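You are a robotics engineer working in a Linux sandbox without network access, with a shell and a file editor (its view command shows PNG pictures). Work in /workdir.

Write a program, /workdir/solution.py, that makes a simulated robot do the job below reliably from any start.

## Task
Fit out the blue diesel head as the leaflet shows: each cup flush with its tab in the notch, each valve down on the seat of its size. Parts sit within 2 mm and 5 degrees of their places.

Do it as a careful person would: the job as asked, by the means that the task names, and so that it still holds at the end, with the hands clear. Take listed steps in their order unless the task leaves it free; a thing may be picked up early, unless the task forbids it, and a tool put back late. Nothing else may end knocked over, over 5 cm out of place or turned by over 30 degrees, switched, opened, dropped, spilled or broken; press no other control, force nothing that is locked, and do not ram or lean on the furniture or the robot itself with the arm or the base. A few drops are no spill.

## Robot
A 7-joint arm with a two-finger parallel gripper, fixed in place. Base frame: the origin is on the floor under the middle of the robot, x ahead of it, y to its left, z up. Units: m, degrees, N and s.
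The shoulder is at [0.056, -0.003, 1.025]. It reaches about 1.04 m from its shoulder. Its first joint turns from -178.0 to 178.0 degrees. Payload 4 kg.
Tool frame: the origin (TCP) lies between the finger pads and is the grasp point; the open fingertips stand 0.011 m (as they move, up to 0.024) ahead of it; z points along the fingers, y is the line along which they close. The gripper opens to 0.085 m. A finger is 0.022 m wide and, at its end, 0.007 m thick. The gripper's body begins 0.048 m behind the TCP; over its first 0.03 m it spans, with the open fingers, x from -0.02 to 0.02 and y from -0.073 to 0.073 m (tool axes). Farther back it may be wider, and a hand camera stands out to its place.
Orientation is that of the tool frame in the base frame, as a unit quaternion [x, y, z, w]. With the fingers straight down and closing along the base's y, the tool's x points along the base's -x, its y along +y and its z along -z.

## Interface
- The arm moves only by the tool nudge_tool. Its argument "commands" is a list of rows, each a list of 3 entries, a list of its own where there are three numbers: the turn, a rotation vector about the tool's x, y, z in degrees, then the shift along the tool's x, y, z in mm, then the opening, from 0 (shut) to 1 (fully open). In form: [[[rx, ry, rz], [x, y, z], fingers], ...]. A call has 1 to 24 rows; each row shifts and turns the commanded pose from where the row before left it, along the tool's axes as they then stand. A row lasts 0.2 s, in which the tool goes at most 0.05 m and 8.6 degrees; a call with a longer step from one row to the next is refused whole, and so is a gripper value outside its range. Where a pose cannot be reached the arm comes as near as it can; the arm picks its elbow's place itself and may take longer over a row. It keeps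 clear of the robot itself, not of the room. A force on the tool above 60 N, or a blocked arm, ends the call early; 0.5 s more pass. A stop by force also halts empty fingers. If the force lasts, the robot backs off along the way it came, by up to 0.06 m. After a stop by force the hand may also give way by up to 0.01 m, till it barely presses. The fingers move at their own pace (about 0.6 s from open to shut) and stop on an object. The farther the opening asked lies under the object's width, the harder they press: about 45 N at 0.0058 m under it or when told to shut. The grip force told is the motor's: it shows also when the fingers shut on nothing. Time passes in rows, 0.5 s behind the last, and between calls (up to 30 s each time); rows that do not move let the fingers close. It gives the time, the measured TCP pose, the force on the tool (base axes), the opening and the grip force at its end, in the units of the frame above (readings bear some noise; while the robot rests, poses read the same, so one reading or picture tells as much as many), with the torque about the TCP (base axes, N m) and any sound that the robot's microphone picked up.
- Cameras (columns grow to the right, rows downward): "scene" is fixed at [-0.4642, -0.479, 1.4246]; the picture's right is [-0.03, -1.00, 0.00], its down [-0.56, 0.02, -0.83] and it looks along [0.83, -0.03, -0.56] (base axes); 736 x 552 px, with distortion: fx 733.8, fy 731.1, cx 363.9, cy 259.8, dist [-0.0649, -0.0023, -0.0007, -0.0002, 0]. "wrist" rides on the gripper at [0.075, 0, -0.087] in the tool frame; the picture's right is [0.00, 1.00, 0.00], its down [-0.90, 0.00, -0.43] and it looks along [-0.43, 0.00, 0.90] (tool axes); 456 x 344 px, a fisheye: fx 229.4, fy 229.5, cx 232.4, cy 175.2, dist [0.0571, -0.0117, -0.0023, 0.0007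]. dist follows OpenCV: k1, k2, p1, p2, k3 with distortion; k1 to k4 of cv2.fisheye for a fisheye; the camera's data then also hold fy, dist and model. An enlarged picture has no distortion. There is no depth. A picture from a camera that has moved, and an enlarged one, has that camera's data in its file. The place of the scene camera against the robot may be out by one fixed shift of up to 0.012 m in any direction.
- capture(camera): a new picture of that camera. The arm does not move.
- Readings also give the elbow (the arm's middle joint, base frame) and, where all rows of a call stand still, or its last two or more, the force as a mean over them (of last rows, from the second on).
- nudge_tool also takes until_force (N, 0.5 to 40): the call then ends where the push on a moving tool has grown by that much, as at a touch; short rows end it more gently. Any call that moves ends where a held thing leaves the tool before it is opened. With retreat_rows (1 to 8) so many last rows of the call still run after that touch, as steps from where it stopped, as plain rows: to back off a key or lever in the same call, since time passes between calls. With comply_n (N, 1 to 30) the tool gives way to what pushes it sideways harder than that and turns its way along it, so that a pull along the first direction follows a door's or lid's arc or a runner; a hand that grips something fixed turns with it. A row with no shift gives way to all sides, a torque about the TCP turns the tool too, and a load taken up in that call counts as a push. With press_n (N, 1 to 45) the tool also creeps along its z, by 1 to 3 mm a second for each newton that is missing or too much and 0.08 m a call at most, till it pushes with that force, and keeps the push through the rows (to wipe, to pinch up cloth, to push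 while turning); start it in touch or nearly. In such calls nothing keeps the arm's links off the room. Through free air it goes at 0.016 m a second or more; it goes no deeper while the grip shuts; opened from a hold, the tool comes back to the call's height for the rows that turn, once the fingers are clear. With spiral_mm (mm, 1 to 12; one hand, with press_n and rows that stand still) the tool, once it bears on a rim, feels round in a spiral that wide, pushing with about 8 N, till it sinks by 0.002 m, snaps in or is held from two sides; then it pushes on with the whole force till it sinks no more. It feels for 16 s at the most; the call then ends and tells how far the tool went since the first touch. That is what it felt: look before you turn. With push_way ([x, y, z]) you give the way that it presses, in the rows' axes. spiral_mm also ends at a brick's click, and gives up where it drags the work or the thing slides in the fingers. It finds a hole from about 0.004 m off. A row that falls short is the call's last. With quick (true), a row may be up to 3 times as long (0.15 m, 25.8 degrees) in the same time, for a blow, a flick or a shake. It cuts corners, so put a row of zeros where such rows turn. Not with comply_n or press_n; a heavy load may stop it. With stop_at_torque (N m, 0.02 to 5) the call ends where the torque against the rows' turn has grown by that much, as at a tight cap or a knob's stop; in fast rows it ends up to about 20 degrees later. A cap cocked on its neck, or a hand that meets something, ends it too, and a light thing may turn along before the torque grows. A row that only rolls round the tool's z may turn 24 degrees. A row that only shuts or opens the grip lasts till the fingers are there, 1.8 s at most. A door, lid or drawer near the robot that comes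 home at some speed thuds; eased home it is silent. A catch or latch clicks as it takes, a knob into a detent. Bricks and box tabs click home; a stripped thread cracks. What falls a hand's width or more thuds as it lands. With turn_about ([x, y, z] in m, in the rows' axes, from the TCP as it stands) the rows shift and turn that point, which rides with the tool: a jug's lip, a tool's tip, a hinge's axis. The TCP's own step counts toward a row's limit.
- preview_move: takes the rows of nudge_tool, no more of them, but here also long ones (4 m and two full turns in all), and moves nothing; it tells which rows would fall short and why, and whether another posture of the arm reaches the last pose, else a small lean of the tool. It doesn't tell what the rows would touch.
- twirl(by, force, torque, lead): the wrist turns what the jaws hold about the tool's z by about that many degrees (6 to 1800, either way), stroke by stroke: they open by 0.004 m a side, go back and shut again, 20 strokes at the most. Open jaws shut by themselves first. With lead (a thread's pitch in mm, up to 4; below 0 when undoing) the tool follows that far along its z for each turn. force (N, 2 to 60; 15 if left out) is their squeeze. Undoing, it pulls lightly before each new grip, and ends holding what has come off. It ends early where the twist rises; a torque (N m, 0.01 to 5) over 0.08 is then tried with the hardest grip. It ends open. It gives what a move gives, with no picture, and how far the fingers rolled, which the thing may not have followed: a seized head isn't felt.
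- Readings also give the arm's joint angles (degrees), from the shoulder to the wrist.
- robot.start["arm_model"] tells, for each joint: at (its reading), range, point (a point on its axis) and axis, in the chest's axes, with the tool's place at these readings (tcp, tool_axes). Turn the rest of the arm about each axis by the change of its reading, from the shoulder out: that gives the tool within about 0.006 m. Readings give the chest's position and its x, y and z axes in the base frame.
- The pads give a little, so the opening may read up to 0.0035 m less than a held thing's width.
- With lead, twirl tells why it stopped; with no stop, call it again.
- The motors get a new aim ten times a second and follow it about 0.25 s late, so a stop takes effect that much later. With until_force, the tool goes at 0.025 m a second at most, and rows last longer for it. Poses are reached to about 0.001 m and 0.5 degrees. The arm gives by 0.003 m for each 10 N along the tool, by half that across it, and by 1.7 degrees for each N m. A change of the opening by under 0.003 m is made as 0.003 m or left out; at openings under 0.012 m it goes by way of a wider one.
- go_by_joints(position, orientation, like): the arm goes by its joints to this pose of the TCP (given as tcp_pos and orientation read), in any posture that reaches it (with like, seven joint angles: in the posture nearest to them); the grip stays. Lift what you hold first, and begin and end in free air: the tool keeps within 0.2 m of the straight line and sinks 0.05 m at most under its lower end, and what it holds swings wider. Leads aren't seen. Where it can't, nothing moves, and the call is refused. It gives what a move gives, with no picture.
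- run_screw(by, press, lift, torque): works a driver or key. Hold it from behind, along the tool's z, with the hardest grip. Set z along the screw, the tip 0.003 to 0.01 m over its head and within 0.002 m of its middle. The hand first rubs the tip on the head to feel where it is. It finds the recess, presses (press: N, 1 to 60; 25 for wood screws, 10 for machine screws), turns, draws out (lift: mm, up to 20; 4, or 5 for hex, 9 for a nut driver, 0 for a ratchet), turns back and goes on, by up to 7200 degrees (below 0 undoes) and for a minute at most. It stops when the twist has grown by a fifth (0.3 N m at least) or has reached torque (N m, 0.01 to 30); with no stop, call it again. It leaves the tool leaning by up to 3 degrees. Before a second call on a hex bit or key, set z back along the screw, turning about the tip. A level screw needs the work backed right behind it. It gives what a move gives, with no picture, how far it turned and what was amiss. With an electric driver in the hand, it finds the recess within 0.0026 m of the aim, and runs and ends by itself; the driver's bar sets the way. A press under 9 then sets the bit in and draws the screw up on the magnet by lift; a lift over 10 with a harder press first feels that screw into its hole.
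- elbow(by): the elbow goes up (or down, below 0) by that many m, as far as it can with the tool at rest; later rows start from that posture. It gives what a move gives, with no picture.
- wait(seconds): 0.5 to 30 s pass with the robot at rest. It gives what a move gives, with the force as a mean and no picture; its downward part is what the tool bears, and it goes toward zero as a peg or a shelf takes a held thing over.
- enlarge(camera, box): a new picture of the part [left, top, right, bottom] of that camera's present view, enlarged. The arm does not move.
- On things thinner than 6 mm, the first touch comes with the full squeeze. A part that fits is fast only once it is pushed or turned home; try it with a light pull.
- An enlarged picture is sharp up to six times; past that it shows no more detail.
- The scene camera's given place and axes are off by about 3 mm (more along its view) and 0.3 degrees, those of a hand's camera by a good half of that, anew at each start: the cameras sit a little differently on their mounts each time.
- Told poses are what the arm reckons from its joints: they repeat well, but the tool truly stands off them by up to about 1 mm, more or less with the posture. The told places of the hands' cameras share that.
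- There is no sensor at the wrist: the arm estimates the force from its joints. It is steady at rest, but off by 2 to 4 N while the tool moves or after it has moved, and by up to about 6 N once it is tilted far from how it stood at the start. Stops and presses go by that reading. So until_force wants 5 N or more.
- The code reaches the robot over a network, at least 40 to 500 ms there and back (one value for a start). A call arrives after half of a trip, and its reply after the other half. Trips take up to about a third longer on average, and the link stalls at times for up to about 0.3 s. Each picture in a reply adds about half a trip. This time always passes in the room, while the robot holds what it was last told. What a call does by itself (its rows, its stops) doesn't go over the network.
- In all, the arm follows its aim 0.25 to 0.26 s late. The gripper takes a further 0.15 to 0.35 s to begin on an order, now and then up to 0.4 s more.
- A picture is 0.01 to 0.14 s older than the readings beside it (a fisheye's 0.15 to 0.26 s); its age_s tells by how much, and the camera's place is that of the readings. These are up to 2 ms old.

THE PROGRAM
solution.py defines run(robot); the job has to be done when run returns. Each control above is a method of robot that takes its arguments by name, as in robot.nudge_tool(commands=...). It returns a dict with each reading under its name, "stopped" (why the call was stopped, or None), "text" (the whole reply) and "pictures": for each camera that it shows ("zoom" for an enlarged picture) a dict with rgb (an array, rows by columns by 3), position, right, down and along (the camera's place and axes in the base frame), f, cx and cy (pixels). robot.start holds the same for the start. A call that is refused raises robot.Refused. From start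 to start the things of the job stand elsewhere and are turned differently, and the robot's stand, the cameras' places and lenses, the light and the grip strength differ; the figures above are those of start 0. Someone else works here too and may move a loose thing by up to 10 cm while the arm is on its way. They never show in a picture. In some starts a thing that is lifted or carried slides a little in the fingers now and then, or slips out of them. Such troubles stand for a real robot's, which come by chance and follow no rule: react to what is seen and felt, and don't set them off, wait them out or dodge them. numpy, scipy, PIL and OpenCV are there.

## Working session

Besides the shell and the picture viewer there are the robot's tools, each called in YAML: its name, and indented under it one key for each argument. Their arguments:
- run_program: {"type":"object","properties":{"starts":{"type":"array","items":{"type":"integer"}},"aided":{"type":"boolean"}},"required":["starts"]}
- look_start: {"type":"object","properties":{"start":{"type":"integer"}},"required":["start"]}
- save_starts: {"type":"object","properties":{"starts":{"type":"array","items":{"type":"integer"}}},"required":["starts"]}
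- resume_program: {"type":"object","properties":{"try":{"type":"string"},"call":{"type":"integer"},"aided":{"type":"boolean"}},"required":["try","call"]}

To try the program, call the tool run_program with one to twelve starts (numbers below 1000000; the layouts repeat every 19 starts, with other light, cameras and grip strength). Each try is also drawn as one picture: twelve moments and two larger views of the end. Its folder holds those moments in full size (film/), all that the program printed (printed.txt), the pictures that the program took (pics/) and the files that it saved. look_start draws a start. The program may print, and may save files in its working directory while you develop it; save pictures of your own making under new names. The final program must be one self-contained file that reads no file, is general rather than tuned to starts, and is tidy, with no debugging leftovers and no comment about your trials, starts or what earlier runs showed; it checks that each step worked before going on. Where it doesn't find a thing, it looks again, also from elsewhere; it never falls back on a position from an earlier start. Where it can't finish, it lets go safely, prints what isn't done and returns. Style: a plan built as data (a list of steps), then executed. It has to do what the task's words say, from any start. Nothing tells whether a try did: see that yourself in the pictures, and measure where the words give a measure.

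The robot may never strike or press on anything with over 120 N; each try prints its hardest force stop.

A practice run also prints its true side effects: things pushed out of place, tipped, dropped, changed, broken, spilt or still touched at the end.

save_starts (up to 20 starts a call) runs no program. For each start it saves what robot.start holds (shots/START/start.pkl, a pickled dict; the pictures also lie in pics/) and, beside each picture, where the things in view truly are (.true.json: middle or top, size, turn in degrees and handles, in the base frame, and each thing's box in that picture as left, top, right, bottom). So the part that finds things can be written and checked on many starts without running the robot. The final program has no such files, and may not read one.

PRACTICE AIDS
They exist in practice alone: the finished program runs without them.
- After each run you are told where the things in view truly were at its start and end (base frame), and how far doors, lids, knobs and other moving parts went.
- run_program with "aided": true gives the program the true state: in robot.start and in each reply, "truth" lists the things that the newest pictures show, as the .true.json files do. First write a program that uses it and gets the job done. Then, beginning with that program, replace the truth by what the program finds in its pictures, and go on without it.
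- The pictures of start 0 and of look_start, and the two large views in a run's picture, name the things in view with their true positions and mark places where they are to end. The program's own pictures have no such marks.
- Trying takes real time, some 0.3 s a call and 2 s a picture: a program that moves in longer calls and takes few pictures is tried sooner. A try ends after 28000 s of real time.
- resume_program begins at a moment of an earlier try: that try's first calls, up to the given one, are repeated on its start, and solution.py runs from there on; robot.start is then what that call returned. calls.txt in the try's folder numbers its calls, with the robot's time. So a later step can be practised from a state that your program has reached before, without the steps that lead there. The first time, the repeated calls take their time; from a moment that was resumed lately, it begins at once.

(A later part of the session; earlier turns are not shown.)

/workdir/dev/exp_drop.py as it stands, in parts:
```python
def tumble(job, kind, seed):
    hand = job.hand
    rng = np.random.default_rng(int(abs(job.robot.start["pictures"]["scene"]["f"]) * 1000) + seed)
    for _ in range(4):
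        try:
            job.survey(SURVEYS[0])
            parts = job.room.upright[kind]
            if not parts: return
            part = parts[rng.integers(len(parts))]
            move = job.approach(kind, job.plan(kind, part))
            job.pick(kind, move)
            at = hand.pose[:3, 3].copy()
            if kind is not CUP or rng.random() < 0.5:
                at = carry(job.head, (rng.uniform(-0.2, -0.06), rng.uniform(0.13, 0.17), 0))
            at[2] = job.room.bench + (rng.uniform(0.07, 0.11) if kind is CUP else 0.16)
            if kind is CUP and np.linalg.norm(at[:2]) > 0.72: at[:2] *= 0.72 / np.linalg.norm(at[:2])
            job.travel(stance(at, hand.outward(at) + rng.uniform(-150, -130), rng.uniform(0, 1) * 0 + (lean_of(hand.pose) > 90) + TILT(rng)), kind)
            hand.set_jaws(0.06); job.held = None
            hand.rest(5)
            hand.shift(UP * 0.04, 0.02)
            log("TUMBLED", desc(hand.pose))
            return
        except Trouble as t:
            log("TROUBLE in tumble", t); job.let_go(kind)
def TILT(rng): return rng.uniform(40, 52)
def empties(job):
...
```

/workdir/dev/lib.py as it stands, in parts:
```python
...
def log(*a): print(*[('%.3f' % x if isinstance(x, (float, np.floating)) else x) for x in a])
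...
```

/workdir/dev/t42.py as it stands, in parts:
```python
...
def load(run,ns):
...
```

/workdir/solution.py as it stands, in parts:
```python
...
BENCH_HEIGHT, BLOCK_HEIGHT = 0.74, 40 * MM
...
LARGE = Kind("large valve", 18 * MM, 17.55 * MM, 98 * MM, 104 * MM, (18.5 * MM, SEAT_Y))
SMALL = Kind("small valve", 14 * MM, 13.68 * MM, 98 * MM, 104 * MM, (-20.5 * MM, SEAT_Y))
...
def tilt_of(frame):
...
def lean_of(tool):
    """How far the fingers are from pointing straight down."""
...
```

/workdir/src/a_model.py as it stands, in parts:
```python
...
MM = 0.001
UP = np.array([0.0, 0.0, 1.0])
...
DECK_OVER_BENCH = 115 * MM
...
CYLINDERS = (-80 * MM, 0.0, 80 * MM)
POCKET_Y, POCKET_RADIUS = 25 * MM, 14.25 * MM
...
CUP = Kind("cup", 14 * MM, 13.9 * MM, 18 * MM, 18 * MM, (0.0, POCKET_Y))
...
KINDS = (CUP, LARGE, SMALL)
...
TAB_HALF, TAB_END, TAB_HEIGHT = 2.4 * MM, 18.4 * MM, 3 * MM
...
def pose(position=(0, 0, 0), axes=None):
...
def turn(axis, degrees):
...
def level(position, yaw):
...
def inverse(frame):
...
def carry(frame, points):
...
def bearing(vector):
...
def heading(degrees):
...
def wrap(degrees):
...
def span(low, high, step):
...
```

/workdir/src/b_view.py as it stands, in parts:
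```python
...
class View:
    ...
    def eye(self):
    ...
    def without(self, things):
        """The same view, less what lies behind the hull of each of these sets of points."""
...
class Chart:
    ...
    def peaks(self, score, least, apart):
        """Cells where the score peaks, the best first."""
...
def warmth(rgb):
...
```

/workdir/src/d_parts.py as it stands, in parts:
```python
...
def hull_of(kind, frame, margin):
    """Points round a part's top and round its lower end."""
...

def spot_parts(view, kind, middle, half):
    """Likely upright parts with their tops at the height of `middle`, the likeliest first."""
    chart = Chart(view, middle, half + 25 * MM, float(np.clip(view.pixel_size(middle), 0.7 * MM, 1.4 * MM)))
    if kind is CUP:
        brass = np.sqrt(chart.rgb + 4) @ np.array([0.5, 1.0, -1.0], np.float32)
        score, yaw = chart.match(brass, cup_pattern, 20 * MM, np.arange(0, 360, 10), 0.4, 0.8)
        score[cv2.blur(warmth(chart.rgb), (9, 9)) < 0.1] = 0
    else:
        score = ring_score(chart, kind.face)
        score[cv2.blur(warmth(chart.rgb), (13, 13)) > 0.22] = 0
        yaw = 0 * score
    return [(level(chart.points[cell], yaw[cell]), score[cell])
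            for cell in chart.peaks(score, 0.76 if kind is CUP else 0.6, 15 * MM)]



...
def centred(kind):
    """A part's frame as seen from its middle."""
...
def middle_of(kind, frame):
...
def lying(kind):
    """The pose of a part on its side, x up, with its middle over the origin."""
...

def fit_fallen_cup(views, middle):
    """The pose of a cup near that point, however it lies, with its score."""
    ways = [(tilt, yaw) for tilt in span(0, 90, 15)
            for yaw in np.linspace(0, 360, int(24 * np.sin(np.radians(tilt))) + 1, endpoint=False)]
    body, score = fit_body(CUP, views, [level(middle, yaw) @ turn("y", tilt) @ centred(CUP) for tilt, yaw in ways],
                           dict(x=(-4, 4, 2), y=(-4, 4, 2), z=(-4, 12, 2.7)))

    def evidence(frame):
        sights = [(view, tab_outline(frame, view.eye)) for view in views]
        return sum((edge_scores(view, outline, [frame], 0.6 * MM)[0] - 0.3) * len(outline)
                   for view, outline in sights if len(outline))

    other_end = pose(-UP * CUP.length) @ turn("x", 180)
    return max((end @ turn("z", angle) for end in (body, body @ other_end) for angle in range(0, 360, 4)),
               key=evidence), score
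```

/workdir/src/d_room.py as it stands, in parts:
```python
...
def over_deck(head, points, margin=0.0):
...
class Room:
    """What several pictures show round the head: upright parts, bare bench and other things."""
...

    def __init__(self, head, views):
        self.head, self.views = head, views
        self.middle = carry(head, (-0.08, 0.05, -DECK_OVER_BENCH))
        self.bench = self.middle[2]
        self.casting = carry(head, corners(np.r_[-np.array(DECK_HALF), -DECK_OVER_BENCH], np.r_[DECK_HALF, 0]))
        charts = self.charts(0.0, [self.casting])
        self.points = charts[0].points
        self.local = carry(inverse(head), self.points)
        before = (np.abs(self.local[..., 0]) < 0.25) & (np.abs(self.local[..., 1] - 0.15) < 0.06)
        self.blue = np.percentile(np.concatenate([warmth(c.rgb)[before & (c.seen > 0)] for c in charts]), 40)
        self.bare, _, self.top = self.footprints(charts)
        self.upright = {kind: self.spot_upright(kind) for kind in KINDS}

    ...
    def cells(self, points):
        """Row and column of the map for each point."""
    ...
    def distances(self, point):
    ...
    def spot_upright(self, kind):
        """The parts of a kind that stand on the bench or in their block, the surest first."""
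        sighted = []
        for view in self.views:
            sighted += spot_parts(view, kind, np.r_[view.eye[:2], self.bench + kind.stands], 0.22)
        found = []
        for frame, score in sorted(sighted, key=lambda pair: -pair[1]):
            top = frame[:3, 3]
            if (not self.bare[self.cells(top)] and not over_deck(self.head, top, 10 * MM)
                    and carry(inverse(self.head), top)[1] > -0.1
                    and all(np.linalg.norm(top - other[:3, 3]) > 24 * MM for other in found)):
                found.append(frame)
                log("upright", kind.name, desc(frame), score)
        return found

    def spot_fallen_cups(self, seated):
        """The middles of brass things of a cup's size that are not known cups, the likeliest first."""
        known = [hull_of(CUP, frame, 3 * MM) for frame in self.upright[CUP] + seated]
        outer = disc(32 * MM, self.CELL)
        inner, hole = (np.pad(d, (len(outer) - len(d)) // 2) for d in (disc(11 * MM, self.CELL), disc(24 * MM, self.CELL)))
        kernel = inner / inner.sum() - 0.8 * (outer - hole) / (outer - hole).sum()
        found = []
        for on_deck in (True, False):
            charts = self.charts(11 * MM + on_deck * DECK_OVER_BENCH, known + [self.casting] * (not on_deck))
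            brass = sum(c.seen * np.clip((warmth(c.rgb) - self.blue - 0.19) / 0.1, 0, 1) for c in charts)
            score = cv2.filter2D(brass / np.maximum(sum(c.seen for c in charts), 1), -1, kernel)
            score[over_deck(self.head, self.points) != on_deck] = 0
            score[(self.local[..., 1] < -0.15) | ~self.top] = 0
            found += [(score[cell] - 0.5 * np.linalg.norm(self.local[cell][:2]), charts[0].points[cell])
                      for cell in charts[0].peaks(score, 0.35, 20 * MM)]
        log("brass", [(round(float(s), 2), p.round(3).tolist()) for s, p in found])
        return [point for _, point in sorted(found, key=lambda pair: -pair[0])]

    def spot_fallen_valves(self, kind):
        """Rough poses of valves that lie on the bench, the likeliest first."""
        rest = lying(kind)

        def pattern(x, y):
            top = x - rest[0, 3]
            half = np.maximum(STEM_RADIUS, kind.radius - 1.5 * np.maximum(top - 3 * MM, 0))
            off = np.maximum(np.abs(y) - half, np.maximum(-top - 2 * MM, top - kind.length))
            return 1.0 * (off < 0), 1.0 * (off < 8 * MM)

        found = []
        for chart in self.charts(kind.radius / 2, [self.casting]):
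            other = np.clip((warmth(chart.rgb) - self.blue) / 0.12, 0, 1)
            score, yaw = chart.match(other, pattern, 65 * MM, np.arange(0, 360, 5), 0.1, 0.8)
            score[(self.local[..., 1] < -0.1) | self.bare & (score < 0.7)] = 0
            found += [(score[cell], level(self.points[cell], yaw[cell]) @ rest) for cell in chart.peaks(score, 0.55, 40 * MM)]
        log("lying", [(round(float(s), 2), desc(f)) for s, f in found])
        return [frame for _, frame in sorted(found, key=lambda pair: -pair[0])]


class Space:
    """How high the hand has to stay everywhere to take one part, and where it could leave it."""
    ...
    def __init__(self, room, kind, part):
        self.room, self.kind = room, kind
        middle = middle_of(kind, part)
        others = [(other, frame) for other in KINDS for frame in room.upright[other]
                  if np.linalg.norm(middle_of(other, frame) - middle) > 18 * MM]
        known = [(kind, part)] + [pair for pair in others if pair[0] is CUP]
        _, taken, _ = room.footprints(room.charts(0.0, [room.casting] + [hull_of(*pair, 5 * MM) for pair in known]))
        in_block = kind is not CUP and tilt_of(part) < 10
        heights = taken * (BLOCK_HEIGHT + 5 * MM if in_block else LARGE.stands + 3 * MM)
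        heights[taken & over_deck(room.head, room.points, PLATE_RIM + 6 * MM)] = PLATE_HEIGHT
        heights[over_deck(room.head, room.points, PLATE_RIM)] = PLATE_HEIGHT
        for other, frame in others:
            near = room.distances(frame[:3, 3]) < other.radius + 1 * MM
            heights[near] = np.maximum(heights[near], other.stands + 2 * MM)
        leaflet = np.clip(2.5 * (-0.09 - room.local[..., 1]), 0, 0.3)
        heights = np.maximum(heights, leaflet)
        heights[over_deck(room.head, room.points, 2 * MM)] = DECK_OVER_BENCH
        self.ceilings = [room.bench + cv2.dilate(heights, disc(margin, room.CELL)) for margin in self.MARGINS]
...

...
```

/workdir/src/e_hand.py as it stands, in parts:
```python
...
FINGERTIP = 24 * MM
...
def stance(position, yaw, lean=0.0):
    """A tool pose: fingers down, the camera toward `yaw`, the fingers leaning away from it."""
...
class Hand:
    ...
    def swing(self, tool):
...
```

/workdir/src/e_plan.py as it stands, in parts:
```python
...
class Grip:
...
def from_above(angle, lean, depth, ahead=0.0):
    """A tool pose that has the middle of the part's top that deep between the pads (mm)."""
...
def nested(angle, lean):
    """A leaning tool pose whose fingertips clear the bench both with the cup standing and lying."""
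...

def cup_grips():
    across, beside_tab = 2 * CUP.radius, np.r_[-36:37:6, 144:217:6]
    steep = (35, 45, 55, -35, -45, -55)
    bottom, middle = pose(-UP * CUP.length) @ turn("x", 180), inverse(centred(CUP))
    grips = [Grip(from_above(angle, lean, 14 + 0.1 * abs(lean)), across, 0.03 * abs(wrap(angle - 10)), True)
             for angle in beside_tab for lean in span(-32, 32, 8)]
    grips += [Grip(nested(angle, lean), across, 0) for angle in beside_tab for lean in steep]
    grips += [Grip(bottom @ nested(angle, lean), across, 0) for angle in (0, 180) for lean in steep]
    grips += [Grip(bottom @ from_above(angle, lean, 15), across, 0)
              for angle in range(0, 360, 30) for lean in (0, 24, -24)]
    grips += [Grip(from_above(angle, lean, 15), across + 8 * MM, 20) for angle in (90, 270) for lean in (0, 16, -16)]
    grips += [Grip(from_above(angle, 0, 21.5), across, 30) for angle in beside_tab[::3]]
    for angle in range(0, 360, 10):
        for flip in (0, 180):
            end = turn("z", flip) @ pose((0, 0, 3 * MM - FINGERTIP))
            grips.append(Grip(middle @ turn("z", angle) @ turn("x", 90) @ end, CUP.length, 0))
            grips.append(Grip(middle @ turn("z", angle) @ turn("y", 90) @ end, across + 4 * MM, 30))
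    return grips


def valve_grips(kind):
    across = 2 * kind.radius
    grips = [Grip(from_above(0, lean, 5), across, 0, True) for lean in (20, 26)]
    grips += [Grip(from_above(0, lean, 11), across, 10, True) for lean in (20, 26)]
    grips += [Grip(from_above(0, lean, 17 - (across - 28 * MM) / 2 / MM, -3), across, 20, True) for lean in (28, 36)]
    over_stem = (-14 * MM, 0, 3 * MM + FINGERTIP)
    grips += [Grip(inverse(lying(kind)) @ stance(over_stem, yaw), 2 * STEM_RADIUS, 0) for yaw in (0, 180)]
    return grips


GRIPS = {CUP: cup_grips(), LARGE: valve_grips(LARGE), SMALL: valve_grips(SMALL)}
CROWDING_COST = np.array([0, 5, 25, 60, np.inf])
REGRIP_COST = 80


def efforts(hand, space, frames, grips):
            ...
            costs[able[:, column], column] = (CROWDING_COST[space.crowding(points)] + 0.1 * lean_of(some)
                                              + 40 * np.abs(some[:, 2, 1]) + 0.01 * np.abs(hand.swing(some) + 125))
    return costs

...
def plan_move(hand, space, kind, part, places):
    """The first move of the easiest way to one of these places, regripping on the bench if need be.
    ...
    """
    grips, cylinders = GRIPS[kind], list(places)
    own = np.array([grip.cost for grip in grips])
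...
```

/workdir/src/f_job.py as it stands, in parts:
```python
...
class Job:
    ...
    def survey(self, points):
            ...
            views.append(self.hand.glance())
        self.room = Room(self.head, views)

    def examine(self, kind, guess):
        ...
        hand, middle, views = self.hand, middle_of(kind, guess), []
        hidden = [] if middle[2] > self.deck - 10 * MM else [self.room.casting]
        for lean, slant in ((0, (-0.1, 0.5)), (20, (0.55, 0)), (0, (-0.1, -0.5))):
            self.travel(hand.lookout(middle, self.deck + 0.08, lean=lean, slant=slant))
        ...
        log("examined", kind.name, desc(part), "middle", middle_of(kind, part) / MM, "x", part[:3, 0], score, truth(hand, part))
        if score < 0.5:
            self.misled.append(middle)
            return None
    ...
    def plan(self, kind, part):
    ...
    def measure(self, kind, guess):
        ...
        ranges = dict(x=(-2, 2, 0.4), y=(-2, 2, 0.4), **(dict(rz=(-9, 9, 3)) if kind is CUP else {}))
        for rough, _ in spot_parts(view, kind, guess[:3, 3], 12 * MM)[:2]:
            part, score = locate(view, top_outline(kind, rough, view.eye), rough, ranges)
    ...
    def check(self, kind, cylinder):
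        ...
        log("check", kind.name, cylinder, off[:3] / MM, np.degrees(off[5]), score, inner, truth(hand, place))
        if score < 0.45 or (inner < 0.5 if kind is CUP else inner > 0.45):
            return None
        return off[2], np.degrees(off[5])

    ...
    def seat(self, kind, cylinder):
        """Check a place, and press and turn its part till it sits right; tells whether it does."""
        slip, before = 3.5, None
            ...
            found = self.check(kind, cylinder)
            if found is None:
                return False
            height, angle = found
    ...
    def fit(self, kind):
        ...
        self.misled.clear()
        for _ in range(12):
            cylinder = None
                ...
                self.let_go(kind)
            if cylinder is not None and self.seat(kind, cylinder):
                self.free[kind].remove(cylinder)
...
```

```bash
cd /workdir; python3 - <<'EOF'
def sub(p,a,b,n=1):
    s=open(p).read(); assert s.count(a)>=1,(p,a); open(p,'w').write(s.replace(a,b))
p='src/d_room.py'
sub(p,'''    def __init__(self, head, views):''','''    def __init__(self, head, views, kinds):''')
sub(p,'''{kind: self.spot_upright(kind) for kind in KINDS}''','''{kind: self.spot_upright(kind) if kind in kinds else [] for kind in KINDS}''')
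sub(p,'''spot_parts(view, kind, np.r_[view.eye[:2], self.bench + kind.stands], 0.22)''','''spot_parts(view, kind, np.r_[view.eye[:2], self.bench + kind.stands], 0.22,
                                  0.86 if kind is CUP else 0.62)''')
s=open(p).read()
a=s.index('    def spot_fallen_cups'); b=s.index('    def spot_fallen_valves')
s=s[:a]+'''    def spot_fallen_cups(self, seated):
        """The middles of things of a cup's size that are not known cups, the likeliest first."""
        known = [hull_of(CUP, frame, 3 * MM) for frame in self.upright[CUP] + seated]
        x, y = np.meshgrid(*[span(-30 * MM, 30 * MM, self.CELL)] * 2)
        inner, ring = np.hypot(x, y) < 10 * MM, np.abs(np.hypot(x, y) - 25 * MM) < 4 * MM
        found = []
        for height, hidden, tint in ((0, [self.casting], 0.05), (DECK_OVER_BENCH, [], 0.18)):
            charts = self.charts(height + 11 * MM, known + hidden)
            seen = np.array([chart.seen > 0 for chart in charts])
            warm = np.clip((warmth(np.array([chart.rgb for chart in charts])) - self.blue - tint) / 0.12, 0, 1)
            score = cv2.filter2D(np.where(seen, warm, 1).min(axis=0) * seen.any(axis=0), -1,
                                 inner / inner.sum() - ring / ring.sum())
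            score[(over_deck(self.head, self.points) != (height > 0)) | (self.local[..., 1] < -0.15) | ~self.top] = 0
            found += [(score[cell] - 0.8 * np.linalg.norm(self.local[cell][:2]), charts[0].points[cell])
                      for cell in charts[0].peaks(score, 0.4, 20 * MM)]
        found.sort(key=lambda pair: -pair[0])
        log("brass", [(round(float(s), 2), (p * 1000).round().astype(int).tolist()) for s, p in found])
        return [point for _, point in found]

'''+s[b:]
open(p,'w').write(s)
p='src/d_parts.py'
sub(p,'def spot_parts(view, kind, middle, half):','def spot_parts(view, kind, middle, half, least):')
sub(p,'''    return [(level(chart.points[cell], yaw[cell]), score[cell])
            for cell in chart.peaks(score, 0.76 if kind is CUP else 0.6, 15 * MM)]

''','''    return [(level(chart.points[cell], yaw[cell]), score[cell]) for cell in chart.peaks(score, least, 15 * MM)]
''')
sub(p,'''def fit_fallen_cup(views, middle):
    """The pose of a cup near that point, however it lies, with its score."""''','''def fit_fallen_cup(views, middle, floor):
    """The pose of a cup near that point, however it lies on a floor at that height, with its score."""''')
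sub(p,'''    return max((end @ turn("z", angle) for end in (body, body @ other_end) for angle in range(0, 360, 4)),
               key=evidence), score
''','''    rolled = [end @ turn("z", angle) for end in (body, body @ other_end) for angle in range(0, 360, 4)]
    return max(rolled, key=lambda frame: evidence(frame) - 100 * (carry(frame, (TAB_END, 0, 0))[2] < floor - 3 * MM)), score

''')
p='src/f_job.py'
sub(p,'Room(self.head, views)','Room(self.head, views, [kind for kind in KINDS if self.free[kind]])')
sub(p,'spot_parts(view, kind, guess[:3, 3], 12 * MM)','spot_parts(view, kind, guess[:3, 3], 12 * MM, 0.7 if kind is CUP else 0.6)')
sub(p,'''        hidden = [] if middle[2] > self.deck - 10 * MM else [self.room.casting]
''','''        floor, hidden = (self.deck, []) if middle[2] > self.deck - 10 * MM else (self.room.bench, [self.room.casting])
''')
sub(p,'fit_fallen_cup(views, middle)','fit_fallen_cup(views, middle, floor)')
sub(p,'''        if score < 0.5:
            self.misled''','''        if score < 0.55:
            self.misled''')
p='src/e_plan.py'
s=open(p).read()
a=s.index('def cup_grips'); b=s.index('def valve_grips')
s=s[:a]+'''def cup_grips():
    """Grips beside the tab for setting a cup in, and others for tipping it over and rolling it."""
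    across, beside_tab = 2 * CUP.radius, np.r_[-36:37:6, 144:217:6]
    steep = (35, 45, 55, -35, -45, -55)
    bottom, middle = pose(-UP * CUP.length) @ turn("x", 180), inverse(centred(CUP))
    grips = [Grip(from_above(angle, lean, 14 + 0.1 * abs(lean)), across, 0.03 * abs(wrap(angle - 10)), True)
             for angle in beside_tab for lean in span(-32, 32, 8)]
    grips += [Grip(nested(angle, lean), across, 0) for angle in beside_tab for lean in steep]
    grips += [Grip(bottom @ nested(angle, lean), across, 0) for angle in (0, 180) for lean in steep]
    grips += [Grip(middle @ turn("z", angle) @ turn("x", 90) @ level(UP * (3 * MM - FINGERTIP), flip), CUP.length, 0)
              for angle in range(0, 360, 10) for flip in (0, 180)]
    return grips


def loose_grips(part):
    """Grips from all round on a cup that lies in this pose, good enough to fetch it."""
    axis, middle, grips = part[:3, 2], middle_of(CUP, part), []

    def extent(way):
        along = min(abs(axis @ way), 1)
        return 2 * CUP.radius * np.sqrt(1 - along ** 2) + CUP.length * along, min(along, np.sqrt(1 - along ** 2))

    for yaw in bearing(axis) + np.arange(0, 360, 15):
        for lean in span(-45, 45, 15):
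            tool, (cos, sin, _) = stance(middle, yaw, lean), heading(abs(lean))
            past_middle = (extent(UP)[0] / 2 - 4 * MM - 11 * MM * sin) / cos
            width, askew = extent(tool[:3, 1])
            on_tab = abs(part[:3, 0] @ tool[:3, 1]) > 0.6
            grips.append(Grip(inverse(part) @ tool @ pose(UP * (past_middle - FINGERTIP)),
                              width + 4 * MM * on_tab, 5 + 60 * askew + 15 * on_tab))
    return grips


'''+s[b:]
open(p,'w').write(s)
sub(p,'''    grips, cylinders = GRIPS[kind], list(places)''','''    grips, cylinders = GRIPS[kind] + (loose_grips(part) if kind is CUP else []), list(places)''')
sub(p,'0.01 * np.abs(hand.swing(some) + 125)','0.03 * np.abs(hand.swing(some) + 125)')
EOF
cd dev; cat > t47.py <<'EOF'
from t42 import *
import lib
C,hand,head,views=load(sys.argv[1],map(int,sys.argv[2:]))
room=Room(head,views,KINDS)
seated=[head@level((c,POCKET_Y,0),90) for c in CYLINDERS]
room.spot_fallen_cups(seated)
EOF
for a in "017_start3 211 213 215" "017_start3 129 131 133" "017_start2 66 68 70" "017_start2 359 361 363" "017_start2 145 147 149" "016_start0 18 20 22"; do python3 t47.py $a | grep -v "upright [ls]" | cut -c1-250; done
```

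```text
upright cup [  97.87 -677.08  757.7 ] yaw -130.00 tilt 0.00 0.954
brass [(0.79, [111, -595, 751]), (0.59, [281, -792, 751]), (0.57, [341, -815, 751]), (0.49, [-56, -785, 751]), (0.45, [-81, -820, 751]), (0.45, [279, -507, 751]), (0.4, [219, -452, 751]), (0.32, [66, -867, 751]), (0.31, [514, -570, 751]), (0.31, [16,
upright cup [  97.35 -677.29  757.7 ] yaw -130.00 tilt 0.00 0.953
brass [(0.75, [26, -715, 751]), (0.75, [24, -715, 751]), (0.75, [21, -715, 751]), (0.75, [21, -717, 751]), (0.74, [19, -717, 751]), (0.49, [-56, -785, 751]), (0.48, [281, -790, 751]), (0.45, [279, -505, 751]), (0.45, [-81, -820, 751]), (0.37, [219, -
upright cup [ 200.58 -574.04  758.1 ] yaw 140.00 tilt 0.00 0.961
upright cup [ 243.66 -533.06  758.1 ] yaw -170.00 tilt 0.00 0.955
brass [(0.81, [173, -804, 751]), (0.52, [258, -439, 751]), (0.48, [-57, -784, 751]), (0.47, [288, -784, 751]), (0.46, [311, -496, 751]), (0.44, [-84, -819, 751]), (0.36, [511, -566, 751]), (0.34, [421, -459, 751]), (0.32, [66, -869, 751]), (0.31, [16
brass [(0.82, [136, -596, 751]), (0.79, [161, -814, 751]), (0.53, [338, -814, 751]), (0.52, [263, -806, 751]), (0.51, [258, -439, 751]), (0.48, [-57, -784, 751]), (0.46, [311, -496, 751]), (0.42, [-82, -819, 751]), (0.37, [511, -566, 751]), (0.36, [4
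brass [(0.83, [173, -764, 751]), (0.79, [161, -814, 751]), (0.51, [258, -439, 751]), (0.49, [288, -784, 751]), (0.48, [-57, -784, 751]), (0.46, [311, -496, 751]), (0.43, [-84, -816, 751]), (0.38, [511, -566, 751]), (0.37, [421, -459, 751]), (0.32, [6
upright cup [ 208.46 -567.85  757.8 ] yaw 180.00 tilt 0.00 0.959
upright cup [ 157.81 -618.32  757.8 ] yaw 120.00 tilt 0.00 0.953
upright cup [ 138.19 -785.66  757.8 ] yaw -160.00 tilt 0.00 0.936
brass [(0.6, [523, -577, 751]), (0.5, [-55, -785, 751]), (0.47, [278, -510, 751]), (0.46, [280, -875, 751]), (0.45, [-80, -817, 751]), (0.45, [225, -447, 751]), (0.42, [290, -782, 751]), (0.42, [343, -815, 751]), (0.33, [313, -845, 751]), (0.32, [68,
```

```bash
cd /workdir; python3 - <<'EOF'
def sub(p,a,b,n=1):
    s=open(p).read(); assert s.count(a)>=1,(p,a); open(p,'w').write(s.replace(a,b))
p='src/d_room.py'
sub(p,'''            score = cv2.filter2D(np.where(seen, warm, 1).min(axis=0) * seen.any(axis=0), -1,
                                 inner / inner.sum() - ring / ring.sum())
''','''            warm = ndimage.gaussian_filter(np.where(seen.any(axis=0), np.where(seen, warm, 1).min(axis=0), 0.6), 1)
            score = cv2.filter2D(warm, -1, inner / inner.sum() - ring / ring.sum())
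''')
EOF
cd dev; for a in "017_start3 211 213 215" "017_start3 129 131 133" "017_start2 66 68 70" "017_start2 359 361 363" "017_start2 145 147 149" "016_start0 18 20 22"; do python3 t47.py $a | grep -v "upright" | cut -c1-250; done
cat > t48.py <<'EOF'
from t42 import *
import lib
C,hand,head,views=load('016_start0',[18,20,22])
lib_log=log
import builtins
def quiet(*a): pass
g=Room.__init__.__globals__; g['log']=quiet
room=Room(head,views,KINDS)
room.upright[CUP]=room.upright[CUP][:0]
# forget the cups: paint them out of the views by hiding them
places={c:head@level((CYLINDERS[c],POCKET_Y,0),90) for c in range(3)}
room2=Room(head,views,KINDS); cups=room2.upright[CUP]
rng=np.random.default_rng(int(sys.argv[1])); res=[]
base=Space(room2,CUP,level((0,0,0.758),0))
n=0
while n<45:
    src=cups[rng.integers(3)]
    a=rng.uniform(0,360); p=src[:3,3]+heading(a)*rng.uniform(0,0.14); p[2]=room.bench
    room2.upright[CUP]=[c for c in cups if c is not src]
    hid=[v.without([hull_of(CUP,src,5*MM)]) for v in views]; room2.views=hid
    way=[turn('x',180),lying(CUP)@turn('z',rng.uniform(-130,130)),lying(CUP)@turn('z',rng.choice([-130,130])),pose(UP*CUP.length)][n%4]
    part=level(p,rng.uniform(0,360))@way
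    sp=Space(room2,CUP,part)
    if not room2.top[room2.cells(p)] or sp.ceilings[3][room2.cells(p)]>room.bench+1e-3: continue
    n+=1
    t=time.time(); m=plan_move(hand,sp,CUP,part,places)
    l=carry(inverse(head),p)
    print('%d (%4.0f %4.0f) r %.2f open %3.0f cost %4.0f  %.1fs'%((n-1)%4,l[0]/MM,l[1]/MM,np.hypot(*(p-hand.shoulder)[:2]),sp.open[room2.cells(p)]/MM,m.cost,time.time()-t))
EOF
python3 t48.py 0 | sort | paste - - 
```

```text
brass [(0.71, [111, -595, 751]), (0.49, [349, -540, 866]), (0.45, [-54, -782, 751]), (0.42, [279, -505, 751]), (0.42, [-81, -817, 751]), (0.4, [96, -677, 751]), (0.36, [276, -795, 751]), (0.34, [219, -452, 751]), (0.28, [66, -870, 751]), (0.27, [16, 
brass [(0.72, [21, -717, 751]), (0.45, [-54, -782, 751]), (0.45, [346, -540, 866]), (0.42, [279, -505, 751]), (0.42, [-81, -817, 751]), (0.4, [96, -677, 751]), (0.38, [389, -550, 866]), (0.37, [276, -797, 751]), (0.32, [219, -452, 751]), (0.28, [66, 
brass [(0.77, [173, -804, 751]), (0.5, [261, -439, 751]), (0.5, [243, -534, 751]), (0.49, [346, -539, 866]), (0.48, [198, -574, 751]), (0.44, [-57, -784, 751]), (0.43, [391, -554, 866]), (0.43, [311, -494, 751]), (0.4, [-84, -816, 751]), (0.35, [266,
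brass [(0.76, [136, -594, 751]), (0.76, [161, -814, 751]), (0.49, [348, -539, 866]), (0.49, [261, -439, 751]), (0.44, [-54, -781, 751]), (0.43, [311, -494, 751]), (0.4, [266, -806, 751]), (0.39, [-82, -816, 751]), (0.33, [421, -459, 751]), (0.28, [66
brass [(0.81, [171, -766, 751]), (0.76, [161, -814, 751]), (0.49, [261, -439, 751]), (0.48, [346, -539, 866]), (0.44, [-54, -781, 751]), (0.43, [391, -554, 866]), (0.43, [311, -494, 751]), (0.4, [-82, -816, 751]), (0.37, [263, -804, 751]), (0.34, [42
brass [(0.49, [350, -540, 866]), (0.49, [208, -567, 751]), (0.46, [-52, -782, 751]), (0.45, [158, -617, 751]), (0.44, [278, -507, 751]), (0.41, [-80, -817, 751]), (0.4, [225, -447, 751]), (0.35, [138, -785, 751]), (0.34, [243, -652, 866]), (0.28, [68
0 (   8  213) r 0.48 open  25 cost  219  0.8s	0 (  30  215) r 0.47 open  23 cost  128  0.9s
0 ( -52  152) r 0.56 open  20 cost  300  0.9s	0 (-161  143) r 0.64 open  36 cost  194  0.7s
0 (-167  219) r 0.58 open  25 cost  192  0.8s	0 (-196  215) r 0.61 open  25 cost  199  0.8s
0 (-212  121) r 0.69 open  73 cost  203  0.7s	0 (-245   20) r 0.78 open  25 cost  289  0.7s
0 (-247   14) r 0.79 open  23 cost  296  0.7s	0 (-259  120) r 0.72 open  94 cost  229  0.8s
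0 (-264   32) r 0.79 open  25 cost  203  0.8s	0 (-308   58) r 0.80 open  44 cost  241  0.9s
1 (  19   99) r 0.58 open  18 cost  inf  0.8s	1 (  43  190) r 0.48 open  16 cost  inf  0.8s
1 ( -44  131) r 0.58 open  25 cost  110  0.8s	1 ( -81  181) r 0.56 open  48 cost  193  0.8s
1 (-105  125) r 0.61 open  23 cost  112  0.8s	1 (-174   84) r 0.69 open  22 cost  224  0.9s
1 (-217  132) r 0.68 open  85 cost   97  0.9s	1 (-221   94) r 0.71 open  69 cost  111  0.8s
1 (-243    7) r 0.79 open  25 cost  113  0.8s	1 (-262   23) r 0.79 open  25 cost  191  0.7s
1 (-280   -8) r 0.83 open  25 cost  303  0.9s	2 (  26  172) r 0.51 open  18 cost  346  0.8s
2 ( -41  111) r 0.59 open  34 cost  309  0.8s	2 ( -45  128) r 0.58 open  25 cost  285  1.0s
2 (-102  133) r 0.61 open  23 cost  276  0.9s	2 (-119  101) r 0.64 open  23 cost  inf  0.8s
2 (-121  121) r 0.63 open  44 cost  311  0.8s	2 (-124  217) r 0.56 open  23 cost  197  0.9s
2 (-184  124) r 0.66 open  53 cost  207  0.7s	2 (-241   -1) r 0.80 open  25 cost  201  0.7s
2 (-242   96) r 0.72 open  67 cost  198  0.8s	2 (-254  -60) r 0.85 open  32 cost  inf  0.8s
3 (  45  149) r 0.52 open  19 cost  inf  0.9s	3 ( -24  201) r 0.51 open  27 cost    4  0.3s
3 ( -44  107) r 0.60 open  25 cost    7  0.2s	3 (-139  182) r 0.59 open  46 cost    1  0.3s
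3 (-139  184) r 0.59 open  44 cost    5  0.2s	3 (-204   27) r 0.75 open  30 cost  153  0.8s
3 (-238   15) r 0.78 open  25 cost   89  1.0s	3 (-250   34) r 0.78 open  25 cost    6  0.2s
3 (-264  142) r 0.71 open  87 cost    3  0.3s	3 (-300   69) r 0.78 open  53 cost   22  0.2s
3 (-350   64) r 0.82 open  22 cost  125  0.8s	
```

```bash
cd /workdir; python3 - <<'EOF'
def sub(p,a,b,n=1):
    s=open(p).read(); assert s.count(a)>=1,(p,a); open(p,'w').write(s.replace(a,b))
p='src/d_room.py'
sub(p,'''        in_block = kind is not CUP and tilt_of(part) < 10
        heights = taken * (BLOCK_HEIGHT + 5 * MM if in_block else LARGE.stands + 3 * MM)
''','''        heights = taken * (LARGE.stands + 3 * MM)
        for frame in room.upright[LARGE] + room.upright[SMALL]:
            heights[taken & (room.distances(frame[:3, 3]) < 70 * MM)] = BLOCK_HEIGHT + 5 * MM
''')
p='src/f_job.py'
sub(p,'''        if score < 0.45 or (inner < 0.5 if kind is CUP else inner > 0.45):
            return None
        return off[2], np.degrees(off[5])''','''        there = inner > 0.5 if kind is CUP else score > inner + 0.15
        return (off[2], np.degrees(off[5])) if there else None''')
sub(p,'''        """Check a place, and press and turn its part till it sits right; tells whether it does."""''','''        """Check a place, and press and turn its part till it sits right.

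        Tells whether it does; None if the place is empty.
        """''')
sub(p,'''            if found is None:
                return False''','''            if found is None:
                return None''')
sub(p,'''if cylinder is not None and self.seat(kind, cylinder):''','''if cylinder is not None and self.seat(kind, cylinder) is not None:''')
sub(p,'for _ in range(12):','for _ in range(16):')
EOF
python3 - <<'EOF'
p='/workdir/dev/exp_drop.py'; s=open(p).read()
s=s[:s.index('def TILT')]+'''def TILT(rng): return rng.uniform(25, 45)
PLAN = PLAN[:3] + [step for kind in KINDS for step in [("tumble", tumble, (kind, 0))] + [("fit", Job.fit, (kind,))] * 3] + PLAN[-1:]
'''
s=s.replace("rng.uniform(0, 1) * 0 + (lean_of(hand.pose) > 90) + TILT(rng)), kind)","TILT(rng) if kind is CUP else rng.uniform(10, 30)), kind)")
s=s.replace("else 0.16)","else 0.14)")
open(p,'w').write(s)
EOF
cat src/[a-z]_*.py dev/exp_drop.py > solution.py
cat > dev/ev.sh <<'EOF'
#!/bin/bash
for r in /workdir/runs/$1*; do echo == $r; grep -E "${2:-TUMB|TROUB|brass|lying|examined|plan.*(inf|336|[0-9][0-9]$)|set down|left|measure fallen|NOTE|!|spiral}" $r/log.txt | sed 's/  */ /g; s/\.\([0-9]\)[0-9]* /.\1 /g' | cut -c1-${3:-210}; done
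EOF
chmod +x dev/ev.sh
```

```text
(no output)
```

run_program:
  starts: [4,5]
  aided: true

```text
start 4: the program ran to its end; ended at 650 s after 395 calls; force stops 0; side effects: none; picture: runs/018_start4/film.png
truly, at the start (base frame, m): large intake valve middle [0.312, -0.492, 0.795], turned -138.0 degrees; small exhaust valve middle [0.353, -0.455, 0.795], turned -138.0 degrees; precombustion cup middle [0.195, -0.575, 0.749], turned -79.0 degrees; large intake valve middle [0.317, -0.415, 0.795], turned -138.0 degrees; small exhaust valve middle [0.271, -0.529, 0.795], turned -138.0 degrees; precombustion cup middle [0.158, -0.634, 0.749], turned -149.0 degrees; large intake valve middle [0.235, -0.489, 0.795], turned -138.0 degrees; small exhaust valve middle [0.276, -0.452, 0.795], turned -138.0 degrees; precombustion cup middle [0.11, -0.603, 0.749], turned -74.0 degrees; valve block middle [0.294, -0.472, 0.76], turned -138.0 degrees
truly, at the end (base frame, m): large intake valve middle [0.347, -0.618, 0.806], turned -118.0 degrees; small exhaust valve middle [0.353, -0.455, 0.795], turned -138.0 degrees; precombustion cup middle [0.361, -0.545, 0.846], turned -134.0 degrees; large intake valve middle [0.128, -0.655, 0.751], turned -129.0 degrees; small exhaust valve middle [0.271, -0.529, 0.795], turned -138.0 degrees; precombustion cup middle [0.249, -0.658, 0.846], turned -138.0 degrees; large intake valve middle [0.29, -0.674, 0.806], turned -137.0 degrees; small exhaust valve middle [0.276, -0.452, 0.795], turned -138.0 degrees; precombustion cup middle [0.305, -0.602, 0.846], turned -137.0 degrees; leaflet middle [0.43, -0.772, 0.873], turned -137.0 degrees; valve block middle [0.294, -0.472, 0.76], turned -138.0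 degrees; new gear middle [0.066, -0.903, 0.778], turned -135.0 degrees; gear block middle [0.043, -0.926, 0.755], turned -135.0 degrees; screw block middle [-0.014, -0.87, 0.747], turned -135.0 degrees
Stopped at 'fit': no large valve was found that the hand can take.
Not done: fit; tumble; fit; fit; fit; check all nine places.

start 5: the program ran to its end; ended at 867 s after 522 calls; force stops 0; side effects: none; picture: runs/018_start5/film.png
truly, at the start (base frame, m): large intake valve middle [0.298, -0.504, 0.795], turned -135.0 degrees; small exhaust valve middle [0.337, -0.466, 0.795], turned -135.0 degrees; precombustion cup middle [0.181, -0.573, 0.749], turned -88.0 degrees; large intake valve middle [0.299, -0.427, 0.795], turned -135.0 degrees; small exhaust valve middle [0.259, -0.543, 0.795], turned -135.0 degrees; precombustion cup middle [0.15, -0.621, 0.749], turned -157.0 degrees; large intake valve middle [0.221, -0.504, 0.795], turned -135.0 degrees; small exhaust valve middle [0.26, -0.466, 0.795], turned -135.0 degrees; precombustion cup middle [0.091, -0.636, 0.749], turned -38.0 degrees; valve block middle [0.279, -0.485, 0.76], turned -135.0 degrees
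truly, at the end (base frame, m): large intake valve middle [0.347, -0.618, 0.806], turned -121.0 degrees; small exhaust valve middle [0.337, -0.466, 0.795], turned -135.0 degrees; precombustion cup middle [0.361, -0.545, 0.846], turned -133.0 degrees; large intake valve middle [0.291, -0.674, 0.806], turned 179.0 degrees; small exhaust valve middle [0.259, -0.543, 0.795], turned -135.0 degrees; precombustion cup middle [0.248, -0.659, 0.846], turned -135.0 degrees; large intake valve middle [0.066, -0.632, 0.751], turned -141.0 degrees; small exhaust valve middle [0.26, -0.466, 0.795], turned -135.0 degrees; precombustion cup middle [0.305, -0.602, 0.846], turned -135.0 degrees; valve block middle [0.279, -0.485, 0.76], turned -135.0 degrees; leaflet middle [0.455, -0.743, 0.873], turned -136.0 degrees; new gear middle [0.066, -0.903, 0.778], turned -135.0 degrees; stubby screwdriver middle [-0.074, -0.81, 0.756], turned -127.0 degrees; screw block middle [-0.014, -0.87, 0.747], turned -135.0 degrees; gear block middle [0.043, -0.926, 0.755], turned -135.0 degrees; new gear middle [0.019, -0.95, 0.778], turned -135.0 degrees
Stopped at 'fit': no large valve was found that the hand can take.
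Not done: fit; tumble; fit; fit; fit; check all nine places.
```

```bash
cd /workdir; dev/ev.sh 018 | head -70
```

```text
== /workdir/runs/018_start4
[37 66s] TUMBLED [ 102.4 -601.4 856.8] yaw 134.3 tilt 149.71
[43 74s] brass [(0.75, [129, -617, 751]), (0.48, [211, -497, 751]), (0.48, [194, -574, 751]), (0.47, [-56, -782, 751]), (0.47, [261, -552, 751]), (0.45, [329, -389, 751]), (0.44, [376, -544, 866]), (0.4, [-81, 
[52 84s] examined cup [ 131.2 -617.4 738.62] yaw -69.6 tilt 179.3 middle [ 131.3 -617.4 747.62] x [ 0.3 -0.9 0. ] 0.8 TRUE [0.133, -0.619, 0.749] yaw -159.0 tilt 180 top 0.758
[52 84s] plan [ 131.2 -617.4 738.62] yaw -69.6 tilt 179.3 cost 283.0 6.0 grip 610 lean 0.0 swing -137.2 336
[54 90s] measure fallen cup [-0.2 0.7 0. ] 0.866
[64 110s] set down [ 350.9 -330.7 738.72] yaw 0.2 tilt 179.7 for [ 351.3 -331.9 739.92] yaw 0.0 tilt 180.0 [0.4, 2.9, 1.3] 0.0 TRUE [0.354, -0.33, 0.749] yaw -89.0 tilt 179 top 0.758
[67 114s] left TRUE [0.354, -0.33, 0.749] yaw -89.0 tilt 180 top 0.758
[73 122s] brass [(0.76, [351, -332, 751]), (0.49, [211, -497, 751]), (0.48, [194, -574, 751]), (0.47, [261, -552, 751]), (0.47, [-56, -782, 751]), (0.45, [159, -637, 751]), (0.45, [329, -389, 751]), (0.4, [-84,
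[82 136s] examined cup [ 352.1 -329.8 738.54] yaw 2.3 tilt 179.1 middle [ 352.0 -329.8 747.54] x [1. 0.0 0.01] 0.9 TRUE [0.354, -0.33, 0.749] yaw -89.0 tilt 180 top 0.758
[82 136s] plan [ 352.1 -329.8 738.54] yaw 2.3 tilt 179.1 cost 195.4 5.2 grip 400 lean 44.1 swing -145.9 336
[84 142s] measure fallen cup [-1.0 -0.1 0. ] 0.927
[92 165s] set down [ 382.7 -364.3 753.33] yaw -16.0 tilt 89.9 for [ 382.3 -364.4 753.92] yaw 0.0 tilt 90.0 [0.2, -0.2, 1.5] 0.0 TRUE [0.393, -0.364, 0.756] yaw 90.0 tilt 91 top 0.772
[95 169s] left TRUE [0.393, -0.359, 0.756] yaw 90.0 tilt 90 top 0.776
[102 184s] brass [(0.51, [391, -357, 751]), (0.49, [211, -497, 751]), (0.48, [196, -574, 751]), (0.47, [261, -552, 751]), (0.46, [-56, -782, 751]), (0.45, [159, -637, 751]), (0.44, [329, -389, 751]), (0.39, [-8
[111 197s] examined cup [ 384.5 -359.9 754.15] yaw 88.0 tilt 89.2 middle [ 393.5 -359.9 754.04] x [0.0 0.3 0.94] 0.7 TRUE [0.393, -0.359, 0.756] yaw 90.0 tilt 90 top 0.776
[111 197s] plan [ 384.5 -359.9 754.15] yaw 88.0 tilt 89.2 cost 103.1 4.6 grip 456 lean 20.0 swing -53.7 336
[114 205s] measure fallen cup [-0.0 -0.0 -0. ] 0.679
[122 226s] set down [ 362.5 -333.9 753.89] yaw -122.8 tilt 89.7 for [ 362.8 -334.4 753.92] yaw 180.0 tilt 90.0 [0.5, 0.8, -1.6] 0.0 TRUE [0.353, -0.333, 0.756] yaw -90.0 tilt 90 top 0.772
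[125 230s] left TRUE [0.353, -0.337, 0.756] yaw -90.0 tilt 90 top 0.775
[133 247s] brass [(0.76, [356, -337, 751]), (0.48, [211, -497, 751]), (0.48, [194, -574, 751]), (0.47, [261, -552, 751]), (0.46, [-56, -784, 751]), (0.46, [159, -637, 751]), (0.45, [329, -389, 751]), (0.41, [-8
[142 260s] examined cup [ 362.8 -336.5 754.04] yaw -95.8 tilt 88.4 middle [ 353.8 -336.4 753.8 ] x [-0.0 -0.2 0.96] 0.7 TRUE [0.353, -0.337, 0.756] yaw -90.0 tilt 90 top 0.775
[142 260s] plan [ 362.8 -336.5 754.04] yaw -95.8 tilt 88.4 cost 95.4 7.5 grip 252 lean 53.5 swing -150.0 336
[144 267s] measure fallen cup [-1.0 0.1 0. ] 0.820
[151 287s] set down [ 127.4 -572.4 758.11] yaw -149.9 tilt 0.2 for [ 126.3 -571.9 757.92] yaw -150.0 tilt 0.0 [-1.4, 0.9, 0.3] 0.0 TRUE [0.126, -0.573, 0.749] yaw -62.0 tilt 2 top 0.759
[154 291s] left TRUE [0.126, -0.573, 0.749] yaw -62.0 tilt 0 top 0.758
[260 454s] NOTE nudge_tool ['heard: thud']
[262 457s] TUMBLED [ 99.3 -637. 919.4] yaw 143.3 tilt 166.31
[268 465s] lying [(0.71, '[ 161.0 -679.7 757.85] yaw 145.0 tilt 81.58')]
[277 479s] examined large valve [ 169.0 -681.1 756.87] yaw 144.8 tilt 82.4 middle [ 128.3 -654.6 750.41] x [-0.1 0.0 0.99] 0.5 TRUE [0.128, -0.655, 0.751] yaw -129.0 tilt 81 top 0.783
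[277 479s] plan [ 169.0 -681.1 756.87] yaw 144.8 tilt 82.4 cost inf inf grip 0 lean 62.4 swing -145.5 48
[309 523s] lying [(0.71, '[ 163.5 -682.2 757.85] yaw 145.0 tilt 81.58'), (0.71, '[ 163.3 -676.1 757.85] yaw 150.0 tilt 81.58')]
[318 539s] examined large valve [ 168.3 -681.9 755.18] yaw 146.1 tilt 80.3 middle [ 127.4 -656.1 746.98] x [-0.1 0.0 0.99] 0.5 TRUE [0.128, -0.655, 0.751] yaw -129.0 tilt 81 top 0.783
[318 539s] plan [ 168.3 -681.9 755.18] yaw 146.1 tilt 80.3 cost inf inf grip 0 lean 60.3 swing -144.6 48
[327 546s] examined large valve [ 168.3 -681.6 755.21] yaw 147.0 tilt 79.9 middle [ 127.5 -655.8 746.66] x [-0.1 0.0 0.98] 0.5 TRUE [0.128, -0.655, 0.751] yaw -129.0 tilt 81 top 0.783
[327 546s] plan [ 168.3 -681.6 755.21] yaw 147.0 tilt 79.9 cost inf inf grip 0 lean 59.9 swing -144.5 48
[357 587s] lying [(0.72, '[ 161.0 -679.7 757.85] yaw 145.0 tilt 81.58'), (0.71, '[ 165.8 -676.1 757.85] yaw 150.0 tilt 81.58')]
[366 603s] examined large valve [ 168.9 -680.7 757.81] yaw 145.0 tilt 80.8 middle [ 128.2 -654.5 750.02] x [-0.1 0.0 0.99] 0.5 TRUE [0.128, -0.655, 0.751] yaw -129.0 tilt 81 top 0.783
[366 603s] plan [ 168.9 -680.7 757.81] yaw 145.0 tilt 80.8 cost inf inf grip 0 lean 60.8 swing -145.2 48
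[375 611s] examined large valve [ 168.3 -681.3 756.83] yaw 146.0 tilt 81.5 middle [ 127.8 -654.7 749.6 ] x [-0.1 0.0 0.99] 0.5 TRUE [0.128, -0.655, 0.751] yaw -129.0 tilt 81 top 0.783
[375 611s] plan [ 168.3 -681.3 756.83] yaw 146.0 tilt 81.5 cost inf inf grip 0 lean 61.5 swing -145.4 48
[385 624s] lying [(0.72, '[ 178.5 -692.2 757.85] yaw 145.0 tilt 81.58')]
[394 648s] examined large valve [ 175.5 -687.0 756.85] yaw 148.8 tilt 80.1 middle [ 134.9 -661.0 748.42] x [-0.1 0.0 0.99] 0.5 TRUE [0.128, -0.655, 0.751] yaw -129.0 tilt 81 top 0.783
[395 650s] NOTE nudge_tool ['out of reach, approached as far as the arm can: row 3 (row 3: joint 4 at its end (1 is at the shoulder); short by 0.0 m and 0.0 degrees)']
== /workdir/runs/018_start5
[33 63s] TUMBLED [ 112.4 -617.5 889.2] yaw 130.6 tilt 147.02
[39 71s] brass [(0.75, [66, -599, 751]), (0.55, [311, -404, 751]), (0.47, [173, -624, 751]), (0.47, [201, -512, 751]), (0.45, [-52, -782, 751]), (0.44, [-79, -817, 751]), (0.43, [251, -567, 751]), (0.41, [378, 
[48 82s] examined cup [ 67.0 -599.3 738.29] yaw 17.9 tilt 179.4 middle [ 67.1 -599.3 747.29] x [ 0.9 0.3 -0.01] 0.8 TRUE [0.068, -0.599, 0.749] yaw -71.0 tilt 180 top 0.758
[48 82s] plan [ 67.0 -599.3 738.29] yaw 17.9 tilt 179.4 cost 302.1 27.3 grip 630 lean 15.0 swing -143.0 336
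[50 88s] measure fallen cup [-0.6 0.4 0. ] 0.827
[57 106s] set down [ 429.0 -422.8 738.14] yaw 59.8 tilt 179.9 for [ 428.3 -421.6 740.34] yaw 60.0 tilt 180.0 [-2.2, -0.7, 3.2] 0.0 TRUE [0.43, -0.421, 0.75] yaw -29.0 tilt 177 top 0.759
[60 110s] left TRUE [0.43, -0.421, 0.749] yaw -29.0 tilt 180 top 0.758
[66 118s] brass [(0.8, [431, -424, 751]), (0.53, [308, -404, 751]), (0.47, [201, -512, 751]), (0.46, [173, -624, 751]), (0.46, [-52, -782, 751]), (0.44, [-79, -817, 751]), (0.42, [251, -567, 751]), (0.39, [81, 
[75 131s] examined cup [ 430.4 -422.6 738.83] yaw 60.0 tilt 179.6 middle [ 430.4 -422.7 747.83] x [0.5 0.8 0. ] 0.8 TRUE [0.43, -0.421, 0.749] yaw -29.0 tilt 180 top 0.758
[75 131s] plan [ 430.4 -422.6 738.83] yaw 60.0 tilt 179.6 cost 220.6 6.4 grip 401 lean 54.8 swing -99.2 336
[78 140s] measure fallen cup [-1.2 -1.0 0. ] 0.572
[85 160s] set down [ 156.5 -559.4 754.04] yaw -138.3 tilt 89.9 for [ 156.1 -561.1 754.34] yaw 150.0 tilt 90.0 [-0.7, 0.8, 3.0] 0.0 TRUE [0.148, -0.554, 0.756] yaw -121.0 tilt 90 top 0.772
[88 164s] left TRUE [0.148, -0.553, 0.756] yaw -121.0 tilt 90 top 0.774
[94 174s] brass [(0.8, [148, -554, 751]), (0.56, [311, -402, 751]), (0.47, [176, -624, 751]), (0.47, [201, -512, 751]), (0.46, [-54, -784, 751]), (0.44, [-79, -819, 751]), (0.42, [251, -567, 751]), (0.39, [81, 
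[103 185s] examined cup [ 142.1 -548.2 754.31] yaw -122.1 tilt 88.3 middle [ 149.8 -552.8 754.05] x [-0.3 -0.5 -0.72] 0.7 TRUE [0.148, -0.553, 0.756] yaw -121.0 tilt 90 top 0.774
[103 185s] plan [ 142.1 -548.2 754.31] yaw -122.1 tilt 88.3 cost 278.6 6.5 grip 406 lean 26.1 swing -32.4 336
[106 194s] measure fallen cup [ 0.1 1.3 -0. ] 0.715
[113 213s] set down [ 387.0 -375.4 751.63] yaw -150.1 tilt 89.9 for [ 386.3 -373.9 754.34] yaw -150.0 tilt 90.0 [-0.2, 0.0, 4.5] 0.0 TRUE [0.393, -0.382, 0.754] yaw -154.0 tilt 90 top 0.77
[116 217s] left TRUE [0.392, -0.382, 0.754] yaw -149.0 tilt 90 top 0.77
[123 228s] brass [(0.55, [311, -404, 751]), (0.47, [176, -624, 751]), (0.47, [201, -512, 751]), (0.45, [-54, -784, 751]), (0.44, [-79, -819, 751]), (0.43, [251, -567, 751]), (0.42, [401, -382, 751]), (0.39, [81
[132 240s] examined cup [ 317.9 -399.7 744.53] yaw 26.2 tilt 117.9 middle [ 312.3 -405.2 748.76] x [0.4 0.2 0.87] 0.3 TRUE [0.392, -0.382, 0.754] yaw -149.0 tilt 90 top 0.77
[141 251s] examined cup [ 176.1 -623.7 758.27] yaw 104.0 tilt 0.6 middle [ 176.1 -623.8 749.27] x [-0.2 0.9 -0.01] 0.8 TRUE [0.175, -0.622, 0.749] yaw -166.0 tilt 0 top 0.758
[180 303s] brass [(0.53, [311, -402, 751]), (0.46, [201, -512, 751]), (0.45, [-54, -784, 751]), (0.43, [-82, -817, 751]), (0.41, [251, -567, 751]), (0.41, [401, -382, 751]), (0.4, [81, -642, 751]), (0.38, [366,
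[189 315s] examined cup [ 317.3 -400.0 743.9 ] yaw 18.9 tilt 118.3 middle [ 311.7 -405.6 748.17] x [0.4 0.1 0.86] 0.3 TRUE [0.392, -0.382, 0.754] yaw -149.0 tilt 90 top 0.77
[198 327s] examined cup [ 193.8 -518.7 754.95] yaw -44.7 tilt 90.0 middle [ 200.1 -512.3 754.96] x [ 0.4 -0.4 -0.81] 0.3 TRUE [0.221, -0.504, 0.795] yaw -135.0 tilt 0 top 0.844
```

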